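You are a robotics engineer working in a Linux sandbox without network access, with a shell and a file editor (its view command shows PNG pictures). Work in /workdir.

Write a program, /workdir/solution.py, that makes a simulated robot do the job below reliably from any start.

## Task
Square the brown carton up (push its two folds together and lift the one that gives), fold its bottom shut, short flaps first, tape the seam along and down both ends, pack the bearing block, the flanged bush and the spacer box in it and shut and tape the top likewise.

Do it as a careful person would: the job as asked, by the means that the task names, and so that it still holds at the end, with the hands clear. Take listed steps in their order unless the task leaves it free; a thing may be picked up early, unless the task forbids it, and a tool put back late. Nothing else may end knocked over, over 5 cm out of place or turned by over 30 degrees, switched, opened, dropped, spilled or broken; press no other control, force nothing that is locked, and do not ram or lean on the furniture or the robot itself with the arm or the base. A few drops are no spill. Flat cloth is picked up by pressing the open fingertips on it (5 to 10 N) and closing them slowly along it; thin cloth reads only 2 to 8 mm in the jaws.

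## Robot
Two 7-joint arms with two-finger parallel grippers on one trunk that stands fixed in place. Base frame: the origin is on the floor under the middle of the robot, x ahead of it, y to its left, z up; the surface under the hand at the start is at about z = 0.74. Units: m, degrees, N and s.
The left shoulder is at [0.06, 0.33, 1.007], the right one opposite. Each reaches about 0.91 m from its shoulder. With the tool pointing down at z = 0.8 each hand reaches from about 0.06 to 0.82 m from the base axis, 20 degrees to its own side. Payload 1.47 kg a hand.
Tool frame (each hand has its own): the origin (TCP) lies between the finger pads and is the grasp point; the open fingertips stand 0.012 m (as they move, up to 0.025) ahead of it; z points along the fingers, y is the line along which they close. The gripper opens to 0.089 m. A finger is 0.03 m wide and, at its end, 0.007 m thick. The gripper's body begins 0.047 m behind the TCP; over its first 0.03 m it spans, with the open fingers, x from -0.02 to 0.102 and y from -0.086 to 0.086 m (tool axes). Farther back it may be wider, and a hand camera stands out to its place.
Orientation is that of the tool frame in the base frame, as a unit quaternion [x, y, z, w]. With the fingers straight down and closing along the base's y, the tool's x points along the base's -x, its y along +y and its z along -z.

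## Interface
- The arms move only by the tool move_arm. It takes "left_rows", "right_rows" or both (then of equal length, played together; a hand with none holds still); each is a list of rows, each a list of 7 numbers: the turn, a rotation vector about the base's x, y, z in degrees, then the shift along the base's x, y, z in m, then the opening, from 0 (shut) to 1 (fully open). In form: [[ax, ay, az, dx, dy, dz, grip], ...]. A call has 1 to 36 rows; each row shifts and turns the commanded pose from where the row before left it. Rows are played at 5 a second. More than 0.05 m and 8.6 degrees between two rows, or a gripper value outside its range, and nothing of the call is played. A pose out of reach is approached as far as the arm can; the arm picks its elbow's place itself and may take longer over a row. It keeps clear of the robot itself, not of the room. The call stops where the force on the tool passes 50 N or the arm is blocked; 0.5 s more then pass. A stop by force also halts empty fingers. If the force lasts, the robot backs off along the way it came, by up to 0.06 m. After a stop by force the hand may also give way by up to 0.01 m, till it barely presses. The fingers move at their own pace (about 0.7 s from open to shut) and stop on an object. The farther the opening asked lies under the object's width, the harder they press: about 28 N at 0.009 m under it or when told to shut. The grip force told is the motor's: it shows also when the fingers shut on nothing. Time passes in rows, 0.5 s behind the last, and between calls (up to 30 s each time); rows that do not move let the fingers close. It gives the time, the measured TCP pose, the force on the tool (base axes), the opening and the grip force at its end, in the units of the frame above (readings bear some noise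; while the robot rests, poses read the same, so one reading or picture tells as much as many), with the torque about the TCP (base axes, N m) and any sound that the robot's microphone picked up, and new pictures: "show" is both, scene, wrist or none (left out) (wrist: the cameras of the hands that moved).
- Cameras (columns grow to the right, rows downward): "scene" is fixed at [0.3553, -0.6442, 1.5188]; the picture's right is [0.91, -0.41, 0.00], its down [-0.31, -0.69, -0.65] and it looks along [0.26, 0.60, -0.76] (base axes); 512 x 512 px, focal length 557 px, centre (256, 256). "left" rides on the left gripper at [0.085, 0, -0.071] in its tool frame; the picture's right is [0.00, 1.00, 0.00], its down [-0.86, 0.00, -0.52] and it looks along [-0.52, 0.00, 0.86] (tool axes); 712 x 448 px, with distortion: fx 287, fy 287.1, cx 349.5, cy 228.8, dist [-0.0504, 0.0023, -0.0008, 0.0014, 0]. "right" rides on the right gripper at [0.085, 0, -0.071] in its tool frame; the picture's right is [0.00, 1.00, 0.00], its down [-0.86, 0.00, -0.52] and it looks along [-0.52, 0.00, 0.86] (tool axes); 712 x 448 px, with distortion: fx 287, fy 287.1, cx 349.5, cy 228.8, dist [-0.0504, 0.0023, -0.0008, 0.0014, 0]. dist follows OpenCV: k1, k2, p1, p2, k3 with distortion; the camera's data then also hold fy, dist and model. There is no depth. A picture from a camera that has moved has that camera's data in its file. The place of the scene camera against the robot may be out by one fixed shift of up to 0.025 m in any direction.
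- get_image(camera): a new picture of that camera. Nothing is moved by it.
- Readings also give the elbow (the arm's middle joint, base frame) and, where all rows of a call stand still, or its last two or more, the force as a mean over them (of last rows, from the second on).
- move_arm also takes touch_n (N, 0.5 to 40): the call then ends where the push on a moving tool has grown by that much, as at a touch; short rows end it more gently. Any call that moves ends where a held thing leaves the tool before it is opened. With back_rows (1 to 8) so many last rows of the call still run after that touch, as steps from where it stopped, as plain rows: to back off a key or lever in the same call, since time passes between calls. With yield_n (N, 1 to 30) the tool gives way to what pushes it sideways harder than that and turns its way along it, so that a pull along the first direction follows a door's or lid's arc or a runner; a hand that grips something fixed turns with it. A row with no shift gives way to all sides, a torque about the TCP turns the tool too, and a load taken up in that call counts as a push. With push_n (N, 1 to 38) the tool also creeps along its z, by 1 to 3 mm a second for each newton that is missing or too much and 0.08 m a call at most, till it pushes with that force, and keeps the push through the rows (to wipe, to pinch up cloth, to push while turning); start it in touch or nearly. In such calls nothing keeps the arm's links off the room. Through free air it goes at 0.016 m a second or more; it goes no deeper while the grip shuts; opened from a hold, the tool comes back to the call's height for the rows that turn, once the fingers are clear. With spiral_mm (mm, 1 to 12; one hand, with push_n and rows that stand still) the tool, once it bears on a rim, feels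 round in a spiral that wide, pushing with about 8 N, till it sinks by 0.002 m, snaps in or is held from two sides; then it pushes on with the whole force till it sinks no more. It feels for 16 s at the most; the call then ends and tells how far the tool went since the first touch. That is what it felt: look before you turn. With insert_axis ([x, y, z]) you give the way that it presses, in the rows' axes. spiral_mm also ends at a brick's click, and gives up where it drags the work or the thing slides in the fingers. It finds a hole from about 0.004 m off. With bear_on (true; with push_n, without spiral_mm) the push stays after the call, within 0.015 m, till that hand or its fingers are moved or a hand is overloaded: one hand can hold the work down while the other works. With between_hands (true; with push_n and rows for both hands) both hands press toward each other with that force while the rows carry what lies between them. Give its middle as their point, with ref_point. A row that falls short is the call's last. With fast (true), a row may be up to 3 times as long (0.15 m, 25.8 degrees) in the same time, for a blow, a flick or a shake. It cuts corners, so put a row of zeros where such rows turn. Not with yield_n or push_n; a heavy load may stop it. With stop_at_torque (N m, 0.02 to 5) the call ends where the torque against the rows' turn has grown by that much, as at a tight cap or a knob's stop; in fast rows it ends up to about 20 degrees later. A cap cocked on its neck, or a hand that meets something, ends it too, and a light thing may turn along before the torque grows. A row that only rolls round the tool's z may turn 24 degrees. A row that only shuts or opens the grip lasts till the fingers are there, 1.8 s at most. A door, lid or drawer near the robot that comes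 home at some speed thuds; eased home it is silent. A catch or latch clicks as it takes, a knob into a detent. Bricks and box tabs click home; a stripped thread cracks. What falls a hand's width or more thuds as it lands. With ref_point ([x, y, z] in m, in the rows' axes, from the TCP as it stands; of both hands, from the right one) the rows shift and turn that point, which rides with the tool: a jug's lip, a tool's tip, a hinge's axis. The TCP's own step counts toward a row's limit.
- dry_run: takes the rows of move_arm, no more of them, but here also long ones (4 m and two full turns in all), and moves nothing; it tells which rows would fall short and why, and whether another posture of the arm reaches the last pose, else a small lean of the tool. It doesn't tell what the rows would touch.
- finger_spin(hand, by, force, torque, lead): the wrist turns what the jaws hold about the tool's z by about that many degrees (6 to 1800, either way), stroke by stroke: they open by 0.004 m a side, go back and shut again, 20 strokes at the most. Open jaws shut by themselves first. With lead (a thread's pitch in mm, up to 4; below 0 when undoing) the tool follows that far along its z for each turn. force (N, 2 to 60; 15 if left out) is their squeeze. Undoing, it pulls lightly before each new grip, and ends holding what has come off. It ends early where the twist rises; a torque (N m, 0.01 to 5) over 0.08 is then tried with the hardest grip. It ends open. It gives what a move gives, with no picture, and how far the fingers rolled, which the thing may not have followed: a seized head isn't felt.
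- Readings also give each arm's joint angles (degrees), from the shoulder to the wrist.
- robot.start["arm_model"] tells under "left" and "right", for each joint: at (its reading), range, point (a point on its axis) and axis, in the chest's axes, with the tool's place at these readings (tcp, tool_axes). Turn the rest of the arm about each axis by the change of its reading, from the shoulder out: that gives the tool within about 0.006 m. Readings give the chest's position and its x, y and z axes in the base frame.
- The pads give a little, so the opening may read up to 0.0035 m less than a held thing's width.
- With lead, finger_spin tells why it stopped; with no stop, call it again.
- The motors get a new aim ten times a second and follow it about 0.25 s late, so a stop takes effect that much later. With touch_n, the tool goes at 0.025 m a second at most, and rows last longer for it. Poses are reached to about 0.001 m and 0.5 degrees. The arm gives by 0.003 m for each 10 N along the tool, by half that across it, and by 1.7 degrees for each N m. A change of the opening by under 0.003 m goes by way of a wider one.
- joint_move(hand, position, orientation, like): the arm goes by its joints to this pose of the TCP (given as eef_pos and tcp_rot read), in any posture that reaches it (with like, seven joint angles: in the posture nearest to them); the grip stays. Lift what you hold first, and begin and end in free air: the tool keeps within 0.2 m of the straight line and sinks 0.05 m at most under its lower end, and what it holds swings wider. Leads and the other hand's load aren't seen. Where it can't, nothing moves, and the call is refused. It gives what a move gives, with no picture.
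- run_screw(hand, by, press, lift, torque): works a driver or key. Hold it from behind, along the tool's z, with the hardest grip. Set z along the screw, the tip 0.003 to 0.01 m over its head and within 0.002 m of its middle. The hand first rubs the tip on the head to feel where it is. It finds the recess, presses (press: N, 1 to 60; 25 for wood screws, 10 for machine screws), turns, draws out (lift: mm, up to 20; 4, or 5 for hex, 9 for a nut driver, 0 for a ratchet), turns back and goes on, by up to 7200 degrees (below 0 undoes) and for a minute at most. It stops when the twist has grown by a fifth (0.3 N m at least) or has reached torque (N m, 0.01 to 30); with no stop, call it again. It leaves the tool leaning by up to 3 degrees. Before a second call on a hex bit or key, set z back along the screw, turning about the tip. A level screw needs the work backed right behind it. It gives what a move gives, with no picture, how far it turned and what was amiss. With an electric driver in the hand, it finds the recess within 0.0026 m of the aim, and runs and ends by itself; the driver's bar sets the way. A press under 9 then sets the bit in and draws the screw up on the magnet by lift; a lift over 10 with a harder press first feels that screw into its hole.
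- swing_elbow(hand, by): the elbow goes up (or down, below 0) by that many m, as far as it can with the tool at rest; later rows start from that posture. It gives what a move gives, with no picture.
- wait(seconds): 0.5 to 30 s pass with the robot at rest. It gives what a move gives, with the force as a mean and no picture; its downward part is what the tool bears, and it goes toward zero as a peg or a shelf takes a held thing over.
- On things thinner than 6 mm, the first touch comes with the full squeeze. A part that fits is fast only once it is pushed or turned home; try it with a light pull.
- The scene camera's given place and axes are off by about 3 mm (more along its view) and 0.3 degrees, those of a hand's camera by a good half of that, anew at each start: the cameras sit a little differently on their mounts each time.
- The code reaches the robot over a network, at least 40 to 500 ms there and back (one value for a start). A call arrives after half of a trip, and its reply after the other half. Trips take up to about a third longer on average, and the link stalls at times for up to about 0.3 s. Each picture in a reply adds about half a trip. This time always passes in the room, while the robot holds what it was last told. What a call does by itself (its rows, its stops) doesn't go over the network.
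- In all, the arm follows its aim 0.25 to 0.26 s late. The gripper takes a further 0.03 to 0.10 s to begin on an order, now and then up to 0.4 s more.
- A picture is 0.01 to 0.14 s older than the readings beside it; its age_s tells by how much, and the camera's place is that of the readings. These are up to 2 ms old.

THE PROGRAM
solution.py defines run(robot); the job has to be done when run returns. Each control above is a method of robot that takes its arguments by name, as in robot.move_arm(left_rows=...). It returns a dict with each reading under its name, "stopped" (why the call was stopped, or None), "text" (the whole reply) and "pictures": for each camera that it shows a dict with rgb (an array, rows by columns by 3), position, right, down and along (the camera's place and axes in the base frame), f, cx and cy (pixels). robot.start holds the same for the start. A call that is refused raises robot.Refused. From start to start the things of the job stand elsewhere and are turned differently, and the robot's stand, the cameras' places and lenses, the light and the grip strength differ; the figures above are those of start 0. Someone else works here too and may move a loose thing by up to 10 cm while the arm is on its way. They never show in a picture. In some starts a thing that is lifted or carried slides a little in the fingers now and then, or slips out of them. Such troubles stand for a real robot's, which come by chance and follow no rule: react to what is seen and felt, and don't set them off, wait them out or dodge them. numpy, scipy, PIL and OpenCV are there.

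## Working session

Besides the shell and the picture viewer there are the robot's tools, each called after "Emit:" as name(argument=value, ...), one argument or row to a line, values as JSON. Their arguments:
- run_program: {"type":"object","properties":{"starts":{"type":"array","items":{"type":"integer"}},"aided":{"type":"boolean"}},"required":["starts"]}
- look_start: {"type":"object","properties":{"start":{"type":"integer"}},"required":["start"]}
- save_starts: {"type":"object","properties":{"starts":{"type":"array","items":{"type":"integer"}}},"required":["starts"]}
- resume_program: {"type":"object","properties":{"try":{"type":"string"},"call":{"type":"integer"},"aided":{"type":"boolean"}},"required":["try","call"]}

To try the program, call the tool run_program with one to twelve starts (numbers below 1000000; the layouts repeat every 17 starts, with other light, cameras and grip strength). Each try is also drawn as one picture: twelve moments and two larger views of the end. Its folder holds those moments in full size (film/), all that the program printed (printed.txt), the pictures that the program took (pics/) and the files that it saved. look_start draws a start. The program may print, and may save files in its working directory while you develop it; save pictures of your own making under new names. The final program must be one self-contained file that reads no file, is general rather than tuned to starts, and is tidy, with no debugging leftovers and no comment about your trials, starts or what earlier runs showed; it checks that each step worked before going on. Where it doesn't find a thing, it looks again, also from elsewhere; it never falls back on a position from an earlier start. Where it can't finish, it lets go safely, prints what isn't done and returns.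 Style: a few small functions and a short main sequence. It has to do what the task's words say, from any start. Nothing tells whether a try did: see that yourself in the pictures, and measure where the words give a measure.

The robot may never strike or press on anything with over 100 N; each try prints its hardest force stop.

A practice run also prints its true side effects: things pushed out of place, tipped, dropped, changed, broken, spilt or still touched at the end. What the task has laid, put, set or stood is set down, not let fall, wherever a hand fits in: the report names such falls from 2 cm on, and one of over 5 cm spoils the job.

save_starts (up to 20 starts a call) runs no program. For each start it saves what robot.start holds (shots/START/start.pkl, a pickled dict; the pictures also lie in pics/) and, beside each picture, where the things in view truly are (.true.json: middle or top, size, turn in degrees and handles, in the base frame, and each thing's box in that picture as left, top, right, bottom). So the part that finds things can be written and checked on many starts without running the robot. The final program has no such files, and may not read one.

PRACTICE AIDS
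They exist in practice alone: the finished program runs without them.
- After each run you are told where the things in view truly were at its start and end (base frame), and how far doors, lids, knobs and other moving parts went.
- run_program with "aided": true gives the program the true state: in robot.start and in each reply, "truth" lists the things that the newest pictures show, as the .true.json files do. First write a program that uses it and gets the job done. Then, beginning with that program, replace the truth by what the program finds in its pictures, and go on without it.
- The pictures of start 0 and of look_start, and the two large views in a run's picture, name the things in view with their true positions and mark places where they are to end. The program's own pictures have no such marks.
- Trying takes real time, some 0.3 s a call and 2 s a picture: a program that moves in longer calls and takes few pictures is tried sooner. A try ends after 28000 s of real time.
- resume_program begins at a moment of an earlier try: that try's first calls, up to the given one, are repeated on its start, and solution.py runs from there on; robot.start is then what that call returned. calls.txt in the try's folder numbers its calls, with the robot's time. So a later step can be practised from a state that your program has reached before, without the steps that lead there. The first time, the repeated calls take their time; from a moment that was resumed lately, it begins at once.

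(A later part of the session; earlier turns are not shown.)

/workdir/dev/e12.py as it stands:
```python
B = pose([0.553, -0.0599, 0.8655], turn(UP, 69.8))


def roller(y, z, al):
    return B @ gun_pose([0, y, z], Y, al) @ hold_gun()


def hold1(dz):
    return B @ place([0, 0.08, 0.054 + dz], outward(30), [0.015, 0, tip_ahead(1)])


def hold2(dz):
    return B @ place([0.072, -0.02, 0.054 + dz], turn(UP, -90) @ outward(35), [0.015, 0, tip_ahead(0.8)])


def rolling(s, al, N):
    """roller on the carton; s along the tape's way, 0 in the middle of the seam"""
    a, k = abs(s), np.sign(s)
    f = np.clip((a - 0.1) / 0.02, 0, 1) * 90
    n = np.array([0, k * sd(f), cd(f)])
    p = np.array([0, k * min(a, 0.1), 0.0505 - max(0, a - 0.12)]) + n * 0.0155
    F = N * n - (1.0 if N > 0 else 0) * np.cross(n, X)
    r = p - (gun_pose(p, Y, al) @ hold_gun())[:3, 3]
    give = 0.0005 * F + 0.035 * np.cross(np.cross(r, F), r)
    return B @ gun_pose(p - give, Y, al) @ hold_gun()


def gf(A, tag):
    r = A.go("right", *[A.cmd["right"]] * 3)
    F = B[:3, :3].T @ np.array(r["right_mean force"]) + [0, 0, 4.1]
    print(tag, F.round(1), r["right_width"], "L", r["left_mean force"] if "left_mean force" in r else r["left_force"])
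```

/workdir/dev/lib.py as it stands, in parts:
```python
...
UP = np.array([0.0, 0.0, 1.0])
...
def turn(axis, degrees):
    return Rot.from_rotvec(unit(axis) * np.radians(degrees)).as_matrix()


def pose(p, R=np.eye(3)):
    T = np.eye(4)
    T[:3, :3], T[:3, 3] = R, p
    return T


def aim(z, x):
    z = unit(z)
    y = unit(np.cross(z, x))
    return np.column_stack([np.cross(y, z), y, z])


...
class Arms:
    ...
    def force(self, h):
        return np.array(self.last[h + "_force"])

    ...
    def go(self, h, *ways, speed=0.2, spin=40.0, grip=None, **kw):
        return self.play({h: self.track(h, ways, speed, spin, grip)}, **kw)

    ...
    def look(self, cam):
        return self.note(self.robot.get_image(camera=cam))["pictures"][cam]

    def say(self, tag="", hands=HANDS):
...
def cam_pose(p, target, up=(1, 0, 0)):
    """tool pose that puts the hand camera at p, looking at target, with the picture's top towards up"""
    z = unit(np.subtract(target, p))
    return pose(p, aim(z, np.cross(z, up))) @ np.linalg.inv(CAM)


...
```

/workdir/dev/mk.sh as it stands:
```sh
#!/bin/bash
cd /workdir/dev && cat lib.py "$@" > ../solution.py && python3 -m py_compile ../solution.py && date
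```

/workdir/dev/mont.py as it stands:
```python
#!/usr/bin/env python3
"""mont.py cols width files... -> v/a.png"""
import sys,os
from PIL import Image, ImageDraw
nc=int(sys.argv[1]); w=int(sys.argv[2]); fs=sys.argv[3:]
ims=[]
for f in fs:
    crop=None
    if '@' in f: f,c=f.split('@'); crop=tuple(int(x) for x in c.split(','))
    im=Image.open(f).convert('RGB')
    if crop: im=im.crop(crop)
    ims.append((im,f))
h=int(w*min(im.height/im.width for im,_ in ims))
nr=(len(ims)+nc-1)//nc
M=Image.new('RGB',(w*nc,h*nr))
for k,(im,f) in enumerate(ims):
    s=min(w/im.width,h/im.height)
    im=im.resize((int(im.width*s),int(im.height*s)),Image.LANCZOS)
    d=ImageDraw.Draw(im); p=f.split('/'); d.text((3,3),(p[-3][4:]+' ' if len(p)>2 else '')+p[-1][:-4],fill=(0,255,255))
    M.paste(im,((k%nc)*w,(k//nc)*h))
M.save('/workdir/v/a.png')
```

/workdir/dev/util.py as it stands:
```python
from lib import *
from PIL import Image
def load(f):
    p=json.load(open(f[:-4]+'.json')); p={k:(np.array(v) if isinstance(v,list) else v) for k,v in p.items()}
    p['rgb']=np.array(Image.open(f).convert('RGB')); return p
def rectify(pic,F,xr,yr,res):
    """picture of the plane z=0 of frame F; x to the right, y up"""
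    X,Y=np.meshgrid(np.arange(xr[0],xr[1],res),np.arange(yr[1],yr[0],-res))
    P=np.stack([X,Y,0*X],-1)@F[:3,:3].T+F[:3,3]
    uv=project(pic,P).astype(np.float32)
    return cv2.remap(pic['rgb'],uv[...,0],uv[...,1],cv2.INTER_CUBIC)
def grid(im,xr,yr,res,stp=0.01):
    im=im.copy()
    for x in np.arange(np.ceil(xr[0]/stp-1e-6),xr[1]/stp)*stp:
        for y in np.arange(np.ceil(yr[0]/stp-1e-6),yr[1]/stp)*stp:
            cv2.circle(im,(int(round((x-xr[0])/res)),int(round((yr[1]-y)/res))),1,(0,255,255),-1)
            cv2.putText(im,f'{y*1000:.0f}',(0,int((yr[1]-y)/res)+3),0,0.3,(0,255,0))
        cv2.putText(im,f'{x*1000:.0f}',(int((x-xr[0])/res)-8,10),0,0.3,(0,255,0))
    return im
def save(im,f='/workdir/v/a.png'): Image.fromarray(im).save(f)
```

Emit:
resume_program(
  try="022_start5",
  call=183,
  aided=true,
)

```text
start 5: the program ran to its end; ended at 358 s after 35 calls; force stops 0; side effects: tape gun is still touched; picture: runs/026_start5/film.png
truly, at the start (base frame, m): brown carton middle [0.63, 0.005, 0.742], turned -90.0 degrees; bearing block middle [0.682, 0.145, 0.753], turned 7.0 degrees; brown carton inside top [0.585, 0.005, 0.818], turned -90.0 degrees; flanged bush middle [0.753, 0.316, 0.755], turned 25.0 degrees; spacer box middle [0.827, 0.238, 0.755], turned -4.0 degrees; brown carton back bottom flap middle [0.541, -0.145, 0.751], turned to 0.0 degrees (shut 90.0, open 0.0); brown carton right bottom flap middle [0.545, -0.17, 0.744], turned to -0.0 degrees (shut 90.0, open 0.0); brown carton front bottom flap middle [0.541, 0.005, 0.742], turned to 0.0 degrees (shut 90.0, open 0.0); brown carton left bottom flap middle [0.545, 0.03, 0.748], turned to 0.0 degrees (shut 90.0, open 0.0); brown carton back wall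 middle [0.63, -0.145, 0.751], turned to 178.0 degrees (shut 90.0, open 0.0); brown carton right wall middle [0.63, -0.17, 0.744], turned to 2.0 degrees (shut 90.0, open 0.0); brown carton left wall middle [0.63, 0.03, 0.748], turned to 2.0 degrees (shut 90.0, open 0.0); brown carton back top flap middle [0.719, -0.145, 0.751], turned to 0.0 degrees (shut 90.0, open 0.0); brown carton front top flap middle [0.719, 0.005, 0.742], turned to 0.0 degrees (shut 90.0, open 0.0); brown carton left top flap middle [0.715, 0.03, 0.748], turned to 0.0 degrees (shut 90.0, open 0.0); red tape gun middle [0.634, -0.406, 0.769], turned 10.0 degrees
truly, at the end (base frame, m): brown carton middle [0.528, -0.133, 0.866], turned -19.0 degrees; bearing block middle [0.5, 0.361, 0.753], turned 7.0 degrees; brown carton inside top [0.553, -0.06, 0.911], turned -19.0 degrees; flanged bush middle [0.753, 0.316, 0.755], turned 25.0 degrees; spacer box middle [0.827, 0.238, 0.755], turned -4.0 degrees; red tape gun middle [0.356, 0.014, 1.1], turned -16.0 degrees; brown carton left wall middle [0.458, -0.026, 0.866], turned to 89.4 degrees (shut 90.0, open 0.0); brown carton left bottom flap middle [0.494, -0.039, 0.913], turned to 89.7 degrees (shut 90.0, open 0.0); brown carton left top flap middle [0.458, -0.026, 0.782], turned to 0.0 degrees (shut 90.0, open 0.0); brown carton back wall middle [0.58, 0.012, 0.866], turned to 90.6 degrees (shut 90.0, open 0.0); brown carton back bottom flap middle [0.567, -0.024, 0.917], turned to 90.0 degrees (shut 90.0, open 0.0); brown carton back top flap middle [0.58, 0.012, 0.778], turned to 0.3 degrees (shut 90.0, open 0.0); brown carton front bottom flap middle [0.54, -0.097, 0.917], turned to 90.0 degrees (shut 90.0, open 0.0); brown carton right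 bottom flap middle [0.614, -0.081, 0.913], turned to 89.7 degrees (shut 90.0, open 0.0); brown carton front top flap middle [0.528, -0.132, 0.778], turned to 0.8 degrees (shut 90.0, open 0.0); brown carton right wall middle [0.65, -0.094, 0.866], turned to 89.4 degrees (shut 90.0, open 0.0)
truly, parts that move: brown carton back bottom flap turns from 90 (shut) to 0 (open) degrees: 0 at the start, 0 to 90.3 on the way, 90 at the end; brown carton right bottom flap turns from 90 (shut) to 0 (open) degrees: -0 at the start, -0 to 90 on the way, 89.7 at the end; brown carton front bottom flap turns from 90 (shut) to 0 (open) degrees: 0 at the start, 0 to 90.3 on the way, 90 at the end; brown carton left bottom flap turns from 90 (shut) to 0 (open) degrees: 0 at the start, 0 to 90 on the way, 89.7 at the end; brown carton back wall turns from 90 (shut) to 0 (open) degrees: 178 at the start, 90.5 to 178 on the way, 90.6 at the end; brown carton right wall turns from 90 (shut) to 0 (open) degrees: 2 at the start, 2 to 89.5 on the way, 89.4 at the end; brown carton left wall turns from 90 (shut) to 0 (open) degrees: 2 at the start, 2 to 89.5 on the way, 89.4 at the end; brown carton back top flap turns from 90 (shut) to 0 (open) degrees: 0 at the start, -0.1 to 0.3 on the way, 0.3 at the end
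   (left the tool, going on)
 t=302.5 | l p=[ 0.4841 -0.0345  0.9672] e=[-0.1  0.1 -0.7] ea=0.2 F=[0.2, -0.5, -0.5] w=0.0441 | r p=[ 0.5813 -0.0751  1.1279] e=[0.5 0.  0.6] ea=0.2 F=[-1.0, 1.4, -2.8] w=0.022
 t=310 F [-0.93, -0.37, 10.23] T [0.06, 0.22, 0.03] w 0.0726 2.7 e [ 0.  -0.2  0.1] [0.9 0.3 6.6] []
## held t=310 walls L/R/B 89.5 89.5 90.5 | bot LRFB 89.9 89.9 90.2 90.2 | top 0.0 -0.0 1.1 0.0 | [0.526, -0.132, 0.866] yaw -20.0 tilt 90 | F [-0.5, 0.3, 10.2] [-0.1, 0.0, -2.8]
   TEXT: heard: rip, rip
s 0.04 [-0.3 -0.7  7.6] 0.022 L [-1.63, 1.11, 10.58]
   TEXT: heard: rip, rip
s 0.08 [-0.2  0.1  7.7] 0.022 L [-1.63, 0.7, 10.58]
   TEXT: heard: rip
s 0.1 [-0.2  0.4  6.9] 0.022 L [-1.59, 0.96, 10.69]
s 0.107 [0.3 1.5 2. ] 0.022 L [-1.59, 1.02, 10.7]
s 0.114 [-0.5  2.5  4.6] 0.022 L [-1.52, 0.69, 10.67]
   TEXT: heard: rip
s 0.12 [-0.1  2.9 -0. ] 0.022 L [0.43, -0.15, 9.92]
s 0.14 [0.1 2.8 0.5] 0.022 L [0.1, -0.19, 10.22]
s 0.175 [0.  2.6 0.2] 0.022 L [-0.07, -0.22, 10.24]
   J [57, 46, -59, 80, 71, 91, 63] [-68, 15, 140, 169, 34, -57, 103]
al 47 [-0.2  2.9  0.3] 0.022 L [-0.08, 0.24, 10.41]
   TEXT: heard: snap
al 43 [ 0.6  3.1 -0.4] 0.022 L [0.05, -0.24, 10.04]
off [0.1 0.  0.2] 0.022 L [-0.23, -0.18, 10.19]
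up [-0.1 -0.2  0.1] 0.022 L [-0.09, -0.08, 10.34]
   (left the tool, going on)
   J [75, 19, -66, 166, 134, 102, -164] [-67, 36, 156, 148, 83, -47, 56]
## look t=358 walls L/R/B 89.4 89.4 90.6 | bot LRFB 89.7 89.7 90.0 90.0 | top 0.0 -0.0 0.8 0.3 | [0.528, -0.133, 0.866] yaw -19.0 tilt 90 | F [-0.3, 0.3, -0.9] [-0.3, 0.8, -3.7]
```

```bash
cd /workdir; d=$(ls -d runs/* | tail -1); tail -1 $d/calls.txt; python3 dev/mont.py 2 700 $(ls $d/pics/*.png | tail -2)
```

```text
218 358.4 s get_image
```

View /workdir/v/a.png

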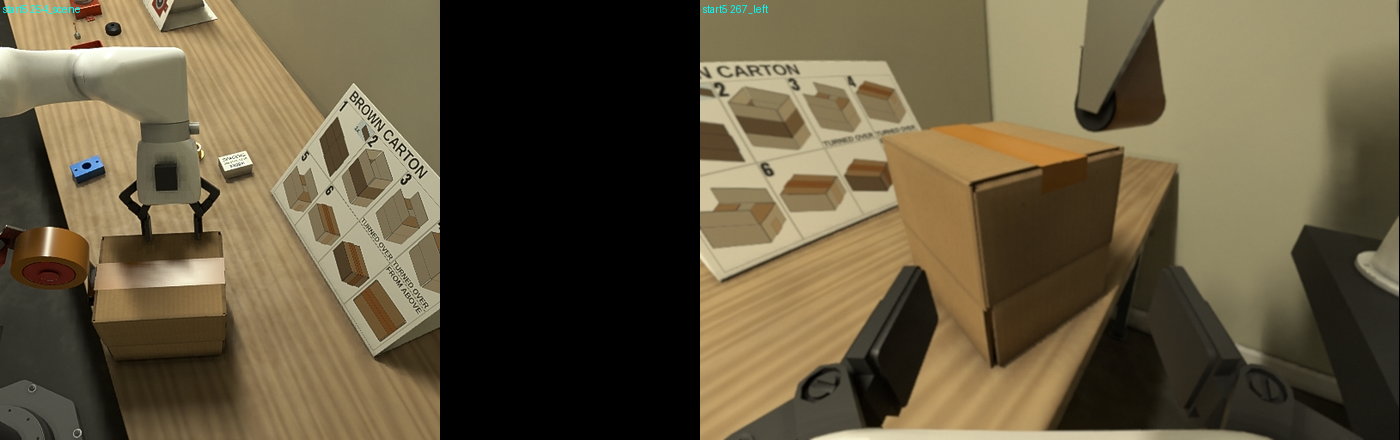

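```bash
cd /workdir; python3 - <<'E'
import sys; sys.path.insert(0,'dev')
from util import *
p=load('runs/026_start5/pics/267_left.png')
B = pose([0.553, -0.0599, 0.8655], turn(UP, 70.5))
F=B@pose([0,0.1035,0],aim(Y,-X))
a=grid(rectify(p,F,(-0.09,0.09),(-0.06,0.07),0.0003),(-0.09,0.09),(-0.06,0.07),0.0003)
b=cv2.resize(p['rgb'][110:220,270:420],(590,a.shape[0]),interpolation=cv2.INTER_CUBIC)
save(np.hstack([a,b]))
E
awk '$2>326 && $2<346' runs/026_start5/calls.txt | tr '\n' ';'
```

```text
196 326.2 s move_arm;197 327.4 s move_arm;198 329.2 s move_arm;199 330.4 s move_arm;200 332.2 s move_arm;201 333.4 s move_arm;202 335.2 s move_arm;203 336.4 s move_arm;204 338.2 s move_arm;205 339.4 s move_arm;206 339.5 s get_image;207 340.7 s move_arm;208 341.9 s move_arm;209 342.9 s move_arm;210 344.1 s move_arm;211 345.7 s move_arm;
```

View /workdir/v/a.png

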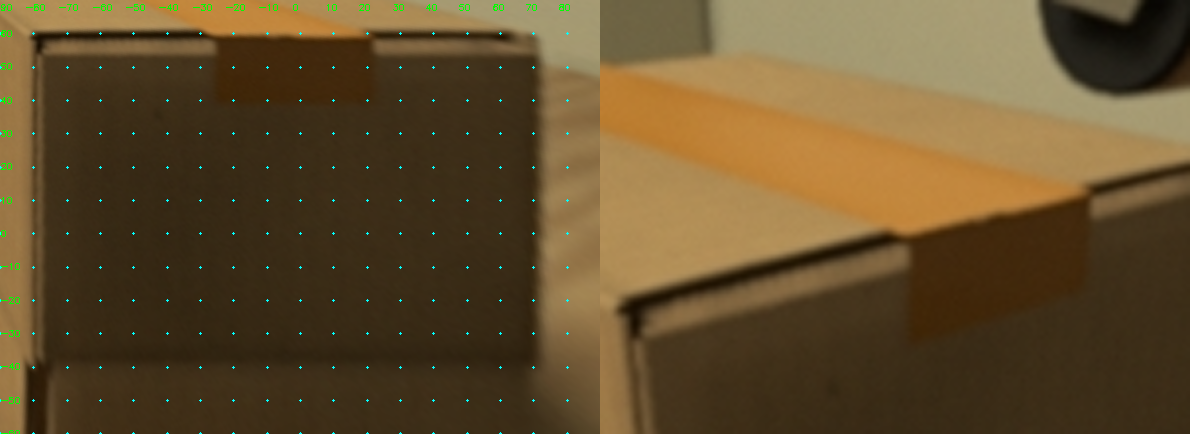

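```bash
cd /workdir/dev; cat > e12f.py <<'E'

def run(robot):
    A = Arms(robot)
    A.grip = dict(left=0.8, right=0)
    A.cmd["left"] = hold2(-0.008); A.cmd["right"] = rolling(0.12, 52, 4.5)
    A.go("left", hold2(-0.012), speed=0.03)
    A.go("right", rolling(0.145, 52, 4.5), speed=0.04); gf(A, "0.145")
    for N in (5, 5.5, 6, 6.5, 7, 7.5, 8):
        r = A.go("right", rolling(0.145, 52, N)); gf(A, f"N {N}")
    for s in np.arange(0.15, 0.206, 0.005):
        r = A.go("right", rolling(s, 52, N)); print(f"{s:.3f}", (B[:3, :3].T @ A.force("right")).round(1))
    for a in (49, 47, 45, 43, 39):
        r = A.go("right", rolling(s, a, 5), speed=0.04); print("al", a)
        if "snap" in r["text"]:
            break
    A.go("right", roller(0.135, -0.03, a), roller(0.15, 0.1, a), speed=0.05)
    A.go("right", pose([0.05, -0.25, 0]) @ roller(0.1, 0.1, 0))
    A.go("left", hold2(0.05))
    for c, t in (([0.15, 0.2, 0.12, 1], [0, 0.08, 0.0, 1]), ([0.12, -0.2, 0.15, 1], [0, -0.14, 0.0, 1])):
        T = cam_pose((B @ c)[:3], (B @ t)[:3], UP)
        A.go("left", T, T, T, T, grip=1); A.say(); A.look("left")
E
./mk.sh e12.py e12f.py
```

```text
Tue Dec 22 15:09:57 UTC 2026
```

Emit:
resume_program(
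  try="026_start5",
  call=201,
  aided=false,
)

```text
start 5: the program ran to its end; ended at 383 s after 42 calls; force stops 0; side effects: carton left is still touched; tape gun is still touched; picture: runs/027_start5/film.png
truly, at the start (base frame, m): brown carton middle [0.63, 0.005, 0.742], turned -90.0 degrees; bearing block middle [0.682, 0.145, 0.753], turned 7.0 degrees; brown carton inside top [0.585, 0.005, 0.818], turned -90.0 degrees; flanged bush middle [0.753, 0.316, 0.755], turned 25.0 degrees; spacer box middle [0.827, 0.238, 0.755], turned -4.0 degrees; brown carton back bottom flap middle [0.541, -0.145, 0.751], turned to 0.0 degrees (shut 90.0, open 0.0); brown carton right bottom flap middle [0.545, -0.17, 0.744], turned to -0.0 degrees (shut 90.0, open 0.0); brown carton front bottom flap middle [0.541, 0.005, 0.742], turned to 0.0 degrees (shut 90.0, open 0.0); brown carton left bottom flap middle [0.545, 0.03, 0.748], turned to 0.0 degrees (shut 90.0, open 0.0); brown carton back wall middle [0.63, -0.145, 0.751], turned to 178.0 degrees (shut 90.0, open 0.0); brown carton right wall middle [0.63, -0.17, 0.744], turned to 2.0 degrees (shut 90.0, open 0.0); brown carton left wall middle [0.63, 0.03, 0.748], turned to 2.0 degrees (shut 90.0, open 0.0); brown carton back top flap middle [0.719, -0.145, 0.751], turned to 0.0 degrees (shut 90.0, open 0.0); brown carton front top flap middle [0.719, 0.005, 0.742], turned to 0.0 degrees (shut 90.0, open 0.0); brown carton left top flap middle [0.715, 0.03, 0.748], turned to 0.0 degrees (shut 90.0, open 0.0); red tape gun middle [0.634, -0.406, 0.769], turned 10.0 degrees
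truly, at the end (base frame, m): brown carton middle [0.604, -0.178, 0.866], turned -41.0 degrees; bearing block middle [0.5, 0.361, 0.753], turned 7.0 degrees; brown carton inside top [0.654, -0.12, 0.911], turned -41.0 degrees; flanged bush middle [0.753, 0.316, 0.755], turned 25.0 degrees; spacer box middle [0.827, 0.238, 0.755], turned -4.0 degrees; brown carton back wall middle [0.705, -0.062, 0.866], turned to 90.5 degrees (shut 90.0, open 0.0); brown carton back bottom flap middle [0.68, -0.091, 0.917], turned to 89.8 degrees (shut 90.0, open 0.0); red tape gun middle [0.556, -0.29, 1.105], turned 65.0 degrees; brown carton left bottom flap middle [0.606, -0.079, 0.913], turned to 89.7 degrees (shut 90.0, open 0.0); brown carton left wall middle [0.577, -0.054, 0.866], turned to 89.5 degrees (shut 90.0, open 0.0); brown carton front bottom flap middle [0.629, -0.149, 0.917], turned to 89.9 degrees (shut 90.0, open 0.0); brown carton back top flap middle [0.704, -0.063, 0.778], turned to 1.3 degrees (shut 90.0, open 0.0); brown carton right bottom flap middle [0.703, -0.162, 0.913], turned to 89.7 degrees (shut 90.0, open 0.0); brown carton left top flap middle [0.577, -0.054, 0.782], turned to 0.0 degrees (shut 90.0, open 0.0); brown carton right wall middle [0.732, -0.186, 0.866], turned to 89.5 degrees (shut 90.0, open 0.0); brown carton front top flap middle [0.604, -0.178, 0.778], turned to 0.5 degrees (shut 90.0, open 0.0)
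truly, parts that move: brown carton back bottom flap turns from 90 (shut) to 0 (open) degrees: 0 at the start, 0 to 90.3 on the way, 89.8 at the end; brown carton right bottom flap turns from 90 (shut) to 0 (open) degrees: -0 at the start, -0 to 90 on the way, 89.7 at the end; brown carton front bottom flap turns from 90 (shut) to 0 (open) degrees: 0 at the start, 0 to 90.3 on the way, 89.9 at the end; brown carton left bottom flap turns from 90 (shut) to 0 (open) degrees: 0 at the start, 0 to 90 on the way, 89.7 at the end; brown carton back wall turns from 90 (shut) to 0 (open) degrees: 178 at the start, 90.5 to 178 on the way, 90.5 at the end; brown carton right wall turns from 90 (shut) to 0 (open) degrees: 2 at the start, 2 to 89.5 on the way, 89.5 at the end; brown carton left wall turns from 90 (shut) to 0 (open) degrees: 2 at the start, 2 to 89.5 on the way, 89.5 at the end; brown carton back top flap turns from 90 (shut) to 0 (open) degrees: 0 at the start, -0.1 to 3.6 on the way, 1.3 at the end
0.145 [-0.1  3.1  0.4] 0.022 L [-2.18, 0.42, 16.03]
N 5 [ 0.2  2.6 -0.3] 0.022 L [-2.19, 0.87, 15.53]
N 5.5 [-0.2  3.2 -0.3] 0.022 L [-1.89, 0.09, 15.67]
N 6 [-0.   3.1 -0.2] 0.022 L [-1.7, 0.17, 15.52]
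   TEXT: heard: rip
N 6.5 [-0.2  4.6  0.5] 0.022 L [-1.84, 0.11, 15.92]
N 7 [0.  4.3 0.4] 0.022 L [-1.75, 0.11, 15.65]
N 7.5 [-0.1  5.1  0.8] 0.022 L [-1.43, -0.04, 15.59]
N 8 [0.  5.1 0.5] 0.0224 L [-1.4, -0.18, 15.41]
0.150 [ 0.4  4.8 -4.1]
   TEXT: heard: rip
0.155 [-0.5  3.9 -2.9]
0.160 [-0.7  4.4 -3.6]
0.165 [-0.6  4.3 -4.2]
0.170 [-0.4  4.2 -2.6]
0.175 [-0.6  2.5 -4.2]
0.180 [ 0.2  4.1 -4.6]
0.185 [ 0.4  3.9 -4.8]
0.190 [-0.8  3.9 -3.6]
0.195 [ 0.7  4.8 -3.1]
0.200 [ 0.2  4.7 -4. ]
0.205 [ 0.2  3.4 -3.6]
al 49
al 47
al 45
al 43
al 39
   TEXT: heard: snap
   (left the tool, going on)
 t=379.7 | l p=[0.4396 0.0816 0.8952] e=[ 0.4 -2.2 -4.2] ea=0.6 F=[0.0, -0.1, 0.3] w=0.0884 | r p=[ 0.5376 -0.2878  1.1599] e=[ 0.5 -0.1 -0.4] ea=0.2 F=[-0.3, -0.5, -5.5] w=0.0222
 t=382.4 | l p=[ 0.6637 -0.0121  0.907 ] e=[-87.2  33.6  -6.4] ea=20.5 F=[-1.0, -0.1, 0.9] w=0.0884 | r p=[ 0.5377 -0.2878  1.1599] e=[ 0.6 -0.1 -0.4] ea=0.2 F=[0.2, -0.1, -4.4] w=0.0222
```

```bash
cd /workdir; d=$(ls -d runs/* | tail -1); tail -1 $d/calls.txt; python3 dev/mont.py 2 700 $(ls $d/pics/*.png | tail -2)
```

```text
243 382.5 s get_image
```

View /workdir/v/a.png

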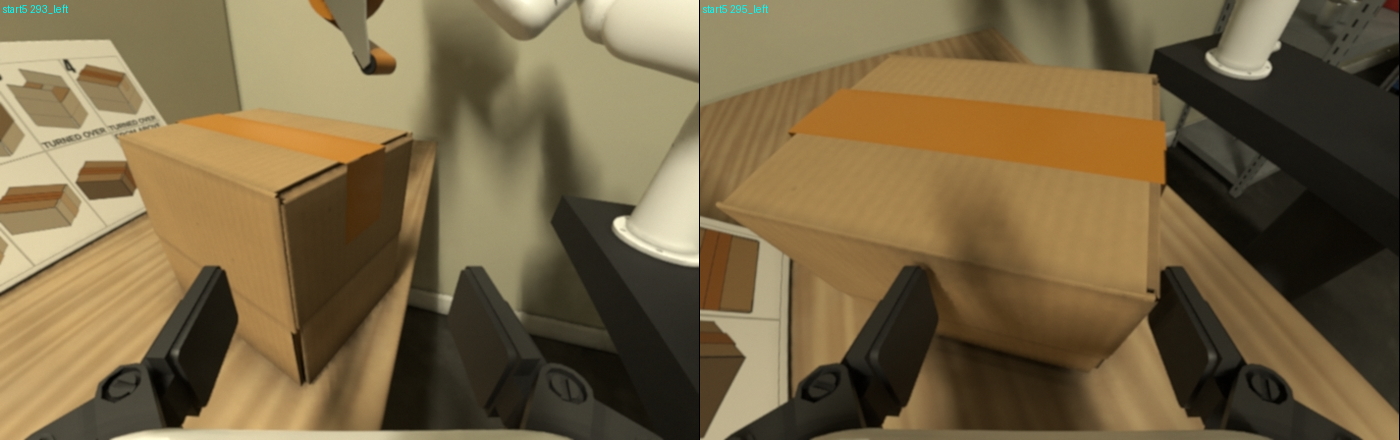

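```bash
cd /workdir; cat > dev/plan.py <<'E'
import sys,glob; sys.path.insert(0,'/workdir/dev')
from util import *
def truth(n):
    T={}
    for f in glob.glob(f'/workdir/shots/{n}/pics/*.true.json'):
        for x in json.load(open(f))['things']: T[x['name']]=x
    return T
if __name__=='__main__':
    ims=[]
    for n in range(17):
        T=truth(n); p=load(f'/workdir/shots/{n}/pics/000_right.png')
        F=pose([0,0,0.74],turn(UP,-90)); r=0.003
        im=rectify(p,F,(-0.5,0.8),(0.2,1.0),r).copy()
        s=f'{n:2d}'
        for k,c in (('brown carton',(0,255,0)),('red tape gun',(255,0,255)),('leaflet',(0,255,255)),('bearing block',(0,0,255)),('flanged bush',(255,255,0)),('spacer box',(255,255,255))):
            x=T.get(k)
            if not x: s+=' | ?'; continue
            s+=f" | {x['centre'][0]:.2f} {x['centre'][1]:5.2f} {x['yaw']:4.0f}"
            P=np.array([[1,1,0],[1,-1,0],[-1,-1,0],[-1,1,0]])*np.array(x['size'])/2@turn(UP,x['yaw']).T+x['centre']
            cv2.polylines(im,[np.int32(np.c_[(0.5-P[:,1])/r,(1-P[:,0])/r])],True,c,1)
        cv2.putText(im,str(n),(3,15),0,0.6,(0,255,255),2); cv2.drawMarker(im,(int(.5/r),int(.47/r)),(255,0,0),0,10)
        ims.append(im); print(s)
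    ims+=[ims[0]*0]*3
    save(np.vstack([np.hstack(ims[i:i+4]) for i in range(0,20,4)]))
E
python3 dev/plan.py
```

```text
 0 | 0.60 -0.14  -96 | ? | ? | 0.73  0.14  -59 | 0.67  0.05   69 | 0.49  0.10  -81
 1 | 0.66 -0.11  -90 | ? | ? | 0.74  0.16 -142 | 0.54  0.13  -24 | 0.53  0.21   -3
 2 | 0.52 -0.15  -90 | ? | ? | 0.59  0.09  -56 | 0.46  0.09 -140 | 0.51  0.01    6
 3 | 0.64 -0.12 -125 | ? | ? | 0.70  0.09   69 | 0.55  0.19   48 | 0.59  0.10 -146
 4 | 0.53 -0.01 -100 | ? | ? | 0.50  0.19   91 | 0.42  0.23  -29 | 0.66  0.09  -24
 5 | 0.63  0.01  -90 | 0.63 -0.41   10 | ? | 0.68  0.14    7 | 0.75  0.32   25 | 0.83  0.24   -4
 6 | ? | ? | ? | 0.56  0.09  -71 | 0.61 -0.01  144 | 0.74  0.15 -127
 7 | 0.63 -0.01  -94 | 0.55 -0.38   31 | ? | 0.45  0.12  150 | 0.68  0.24  152 | 0.46  0.24  177
 8 | 0.66 -0.17 -101 | ? | ? | 0.65  0.03  131 | 0.53  0.02  -95 | 0.60  0.16  -90
 9 | 0.58 -0.02 -118 | 0.56 -0.36   -3 | ? | 0.65  0.30  -60 | 0.40  0.29 -172 | 0.62  0.17 -163
10 | 0.53 -0.14  -71 | ? | ? | 0.45  0.06   19 | 0.58  0.08  158 | 0.59  0.23  -86
11 | 0.50 -0.06  -82 | ? | ? | 0.50  0.13   -6 | 0.50  0.29  -32 | 0.69  0.16  -45
12 | 0.66  0.01  -91 | ? | ? | 0.64  0.17   21 | 0.51  0.26  -15 | 0.64  0.28 -175
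13 | 0.64 -0.12  -75 | ? | ? | 0.69  0.06  108 | 0.78  0.05   17 | 0.58  0.12  -26
14 | 0.56 -0.07  -73 | ? | ? | 0.40  0.18  112 | 0.57  0.10   80 | 0.54  0.19  -43
15 | 0.45 -0.02  -91 | ? | 0.78 -0.05  -87 | 0.45  0.17 -163 | 0.58  0.19  -93 | 0.65  0.32    9
16 | 0.63 -0.14  -90 | ? | ? | 0.45  0.11  -87 | 0.55  0.03   26 | 0.77  0.00   84
```

View /workdir/v/a.png

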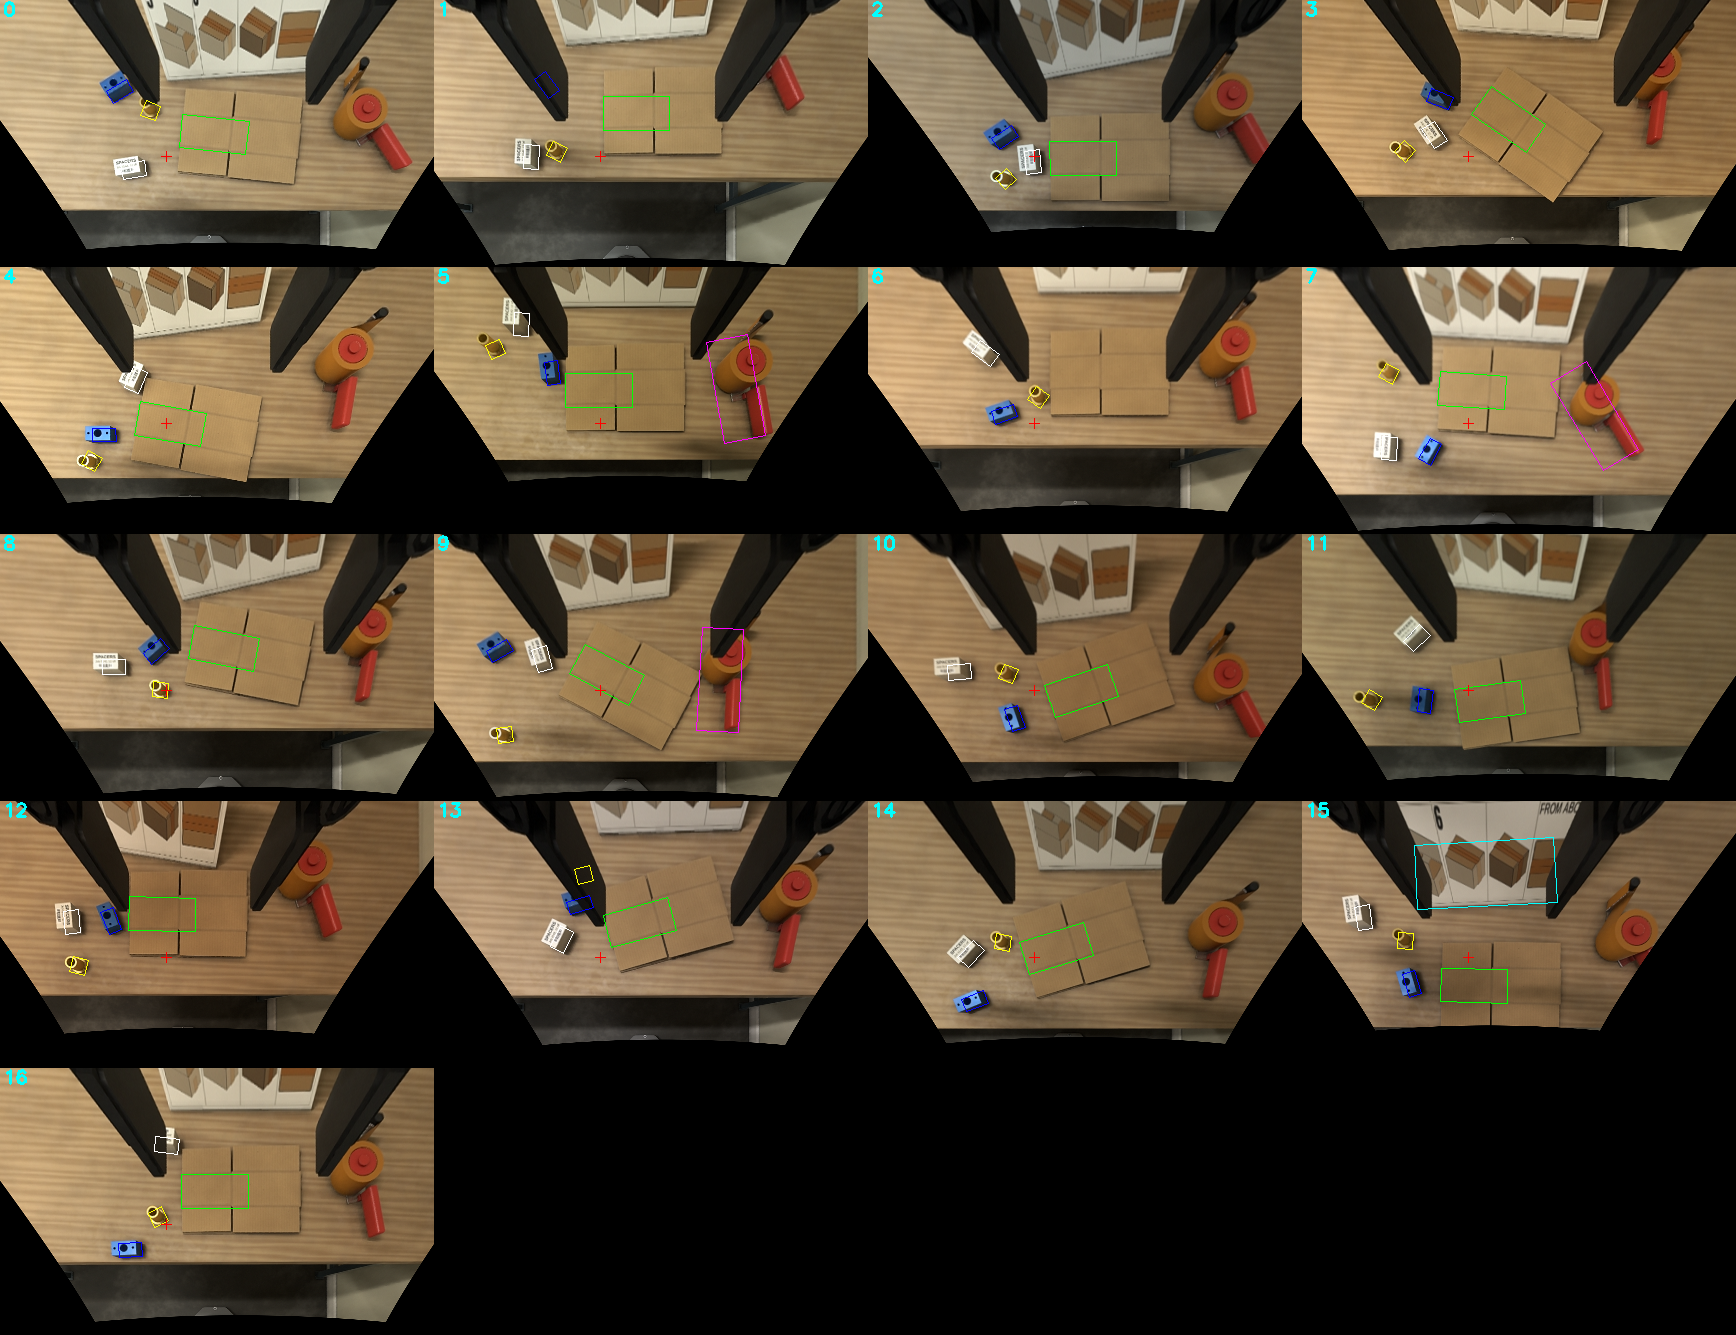

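```bash
cd /workdir; sed -n 2,16p runs/012_start5/printed.txt | sed 's/| bot.*| \[/| [/; s/ea=[0-9.]* //g' | cut -c1-200; grep -h -i "short\|reach" runs/*/printed.txt | cut -c1-250 | head -5; cat runs/003_start0/pics/000_right.json | tr -d ' \n'; python3 -c "
import pickle; s=pickle.load(open('/workdir/shots/0/start.pkl','rb')); print(); print([k for k in s]); print({k:type(v).__name__ for k,v in s['pictures']['left'].items()})"
```

```text
 t=10 F [-1.97, -0.11, 5.12] T [-0.13, 0.07, -0.02] w 0.0886 0.3 e [-0.2 -0.1  0.2] [1.  0.9 3.4] []
 t=13 F [2.2, 0.2, 5.39] T [0.01, 0.0, 0.01] w 0.0901 1.2 e [ 0.1 -0.3  0.3] [1.4 1.5 3. ] []
## dragged t=14 walls L/R/B 2.0 2.0 178.0 | [0.568, -0.014, 0.742] yaw -89.0 tilt 0 | F [-0.1, -0.1, -0.1] [-0.1, 0.0, 0.2]
 t=28.6 | l p=[0.561  0.1079 0.7686] e=[ 1.   0.7 -0. ] F=[0.3, -0.1, 0.0] w=0.0536 | r p=[ 0.5585 -0.3044  0.7707] e=[-1.5  1.2  0.4] F=[0.0, -0.4, -0.1] w=0.0531
 t=29.6 | l p=[0.5603 0.108  0.7634] e=[0.3 0.8 0.8] F=[-0.8, 0.5, 3.1] w=0.0541 | r p=[ 0.5592 -0.3049  0.7657] e=[-0.8  0.7  0.4] F=[0.0, -0.6, -0.4] w=0.0531
 t=31.3 | l p=[0.5609 0.1092 0.7638] e=[0.9 2.  1.2] F=[-0.7, 2.2, 2.7] w=0.0541 | r p=[ 0.5604 -0.2779  0.7659] e=[ 0.4 -2.3  0.6] F=[-0.5, -5.4, 2.5] w=0.0528
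## touch t=31 walls L/R/B 2.0 2.0 178.0 | [0.57, -0.008, 0.742] yaw -90.0 tilt 0 | F [-0.7, 2.2, 2.7] [-0.5, -5.4, 2.5]
 t=32.4 | l p=[0.5613 0.1115 0.7635] e=[1.3 4.3 0.9] F=[0.4, 4.1, 3.7] w=0.0541 | r p=[ 0.5597 -0.2753  0.7716] e=[-0.3 -4.7  0.3] F=[0.4, -6.6, 0.4] w=0.0528
## push -0.24 t=32 walls L/R/B 2.0 2.0 178.0 | bot LRFB 0.0 -0.0 0.1 0.0 | top 0.0 ? 0.0 0.0 | ? | F [0.4, 4.1, 3.7] [0.4, -6.6, 0.4]
 t=33.5 | l p=[0.5616 0.1131 0.7635] e=[1.6 5.9 0.9] F=[-1.1, 8.0, 3.1] w=0.0541 | r p=[ 0.5597 -0.2731  0.7758] e=[-0.3 -7.5  0.5] F=[0.3, -10.3, -0.1] w=0.0528
## push -0.235 t=34 walls L/R/B 3.9 3.9 176.1 | bot LRFB 0.0 -0.0 0.1 0.0 | top 0.0 ? 0.0 0.0 | ? | F [-1.1, 8.0, 3.1] [0.3, -10.3, -0.1]
 t=34.7 | l p=[0.5619 0.1154 0.7634] e=[1.9 8.2 0.8] F=[-0.8, 10.5, 4.0] w=0.0541 | r p=[ 0.5609 -0.2703  0.7773] e=[ 0.9 -9.7 -0. ] F=[0.7, -14.1, 0.9] w=0.0528
## push -0.23 t=35 walls L/R/B 6.2 6.2 173.8 | bot LRFB 0.0 -0.0 0.1 0.0 | top 0.0 ? 0.0 0.0 | ? | F [-0.8, 10.5, 4.0] [0.7, -14.1, 0.9]
## 15 t=36 walls L/R/B 6.3 6.3 173.7 | bot LRFB 0.0 -0.0 0.1 0.0 | top 0.0 ? 0.0 0.0 | ? | F [-0.9, 5.3, 3.9] [-0.4, -2.9, 0.2]
## sweep 45 t=39 walls L/R/B 46.5 46.5 133.5 | bot LRFB 0.0 -0.0 0.1 0.0 | top 0.0 ? 0.0 0.0 | ? | F [0.9, 3.9, -1.3] [-0.8, -3.7, 0.2]
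## left short t=209 walls L/R/B 87.4 87.4 92.6 | bot LRFB 86.9 62.4 -1.4 -1.4 | top 0.0 -0.0 0.7 0.7 | [0.483, -0.017, 0.866] yaw -90.0 tilt 90 | F [0.7, 0.1, -0.7] [0.1, -0.9, -0.2]
{"position":[0.3334,-0.1975,1.1472],"right":[-0.0015,1.0,0.0004],"down":[0.8556,0.0011,0.5175],"along":[0.5175,0.0011,-0.8556],"f":287.0,"cx":349.5,"cy":228.8,"fy":287.1,"dist":[-0.0504,0.0023,-0.0008,0.0014,0],"model":"radial","age_s":0.099}
['stopped', 'text', 'time', 'left_eef_pos', 'left_tcp_rot', 'left_force', 'left_torque', 'left_width', 'left_finger_force', 'left_joint angles', 'left_elbow', 'right_eef_pos', 'right_tcp_rot', 'right_force', 'right_torque', 'right_width', 'right_finger_force', 'right_joint angles', 'right_elbow', 'chest position', 'chest axes', 'pictures', 'arm_model']
{'position': 'ndarray', 'right': 'ndarray', 'down': 'ndarray', 'along': 'ndarray', 'f': 'float', 'cx': 'float', 'cy': 'float', 'fy': 'float', 'dist': 'ndarray', 'model': 'str', 'age_s': 'float', 'rgb': 'ndarray'}
```

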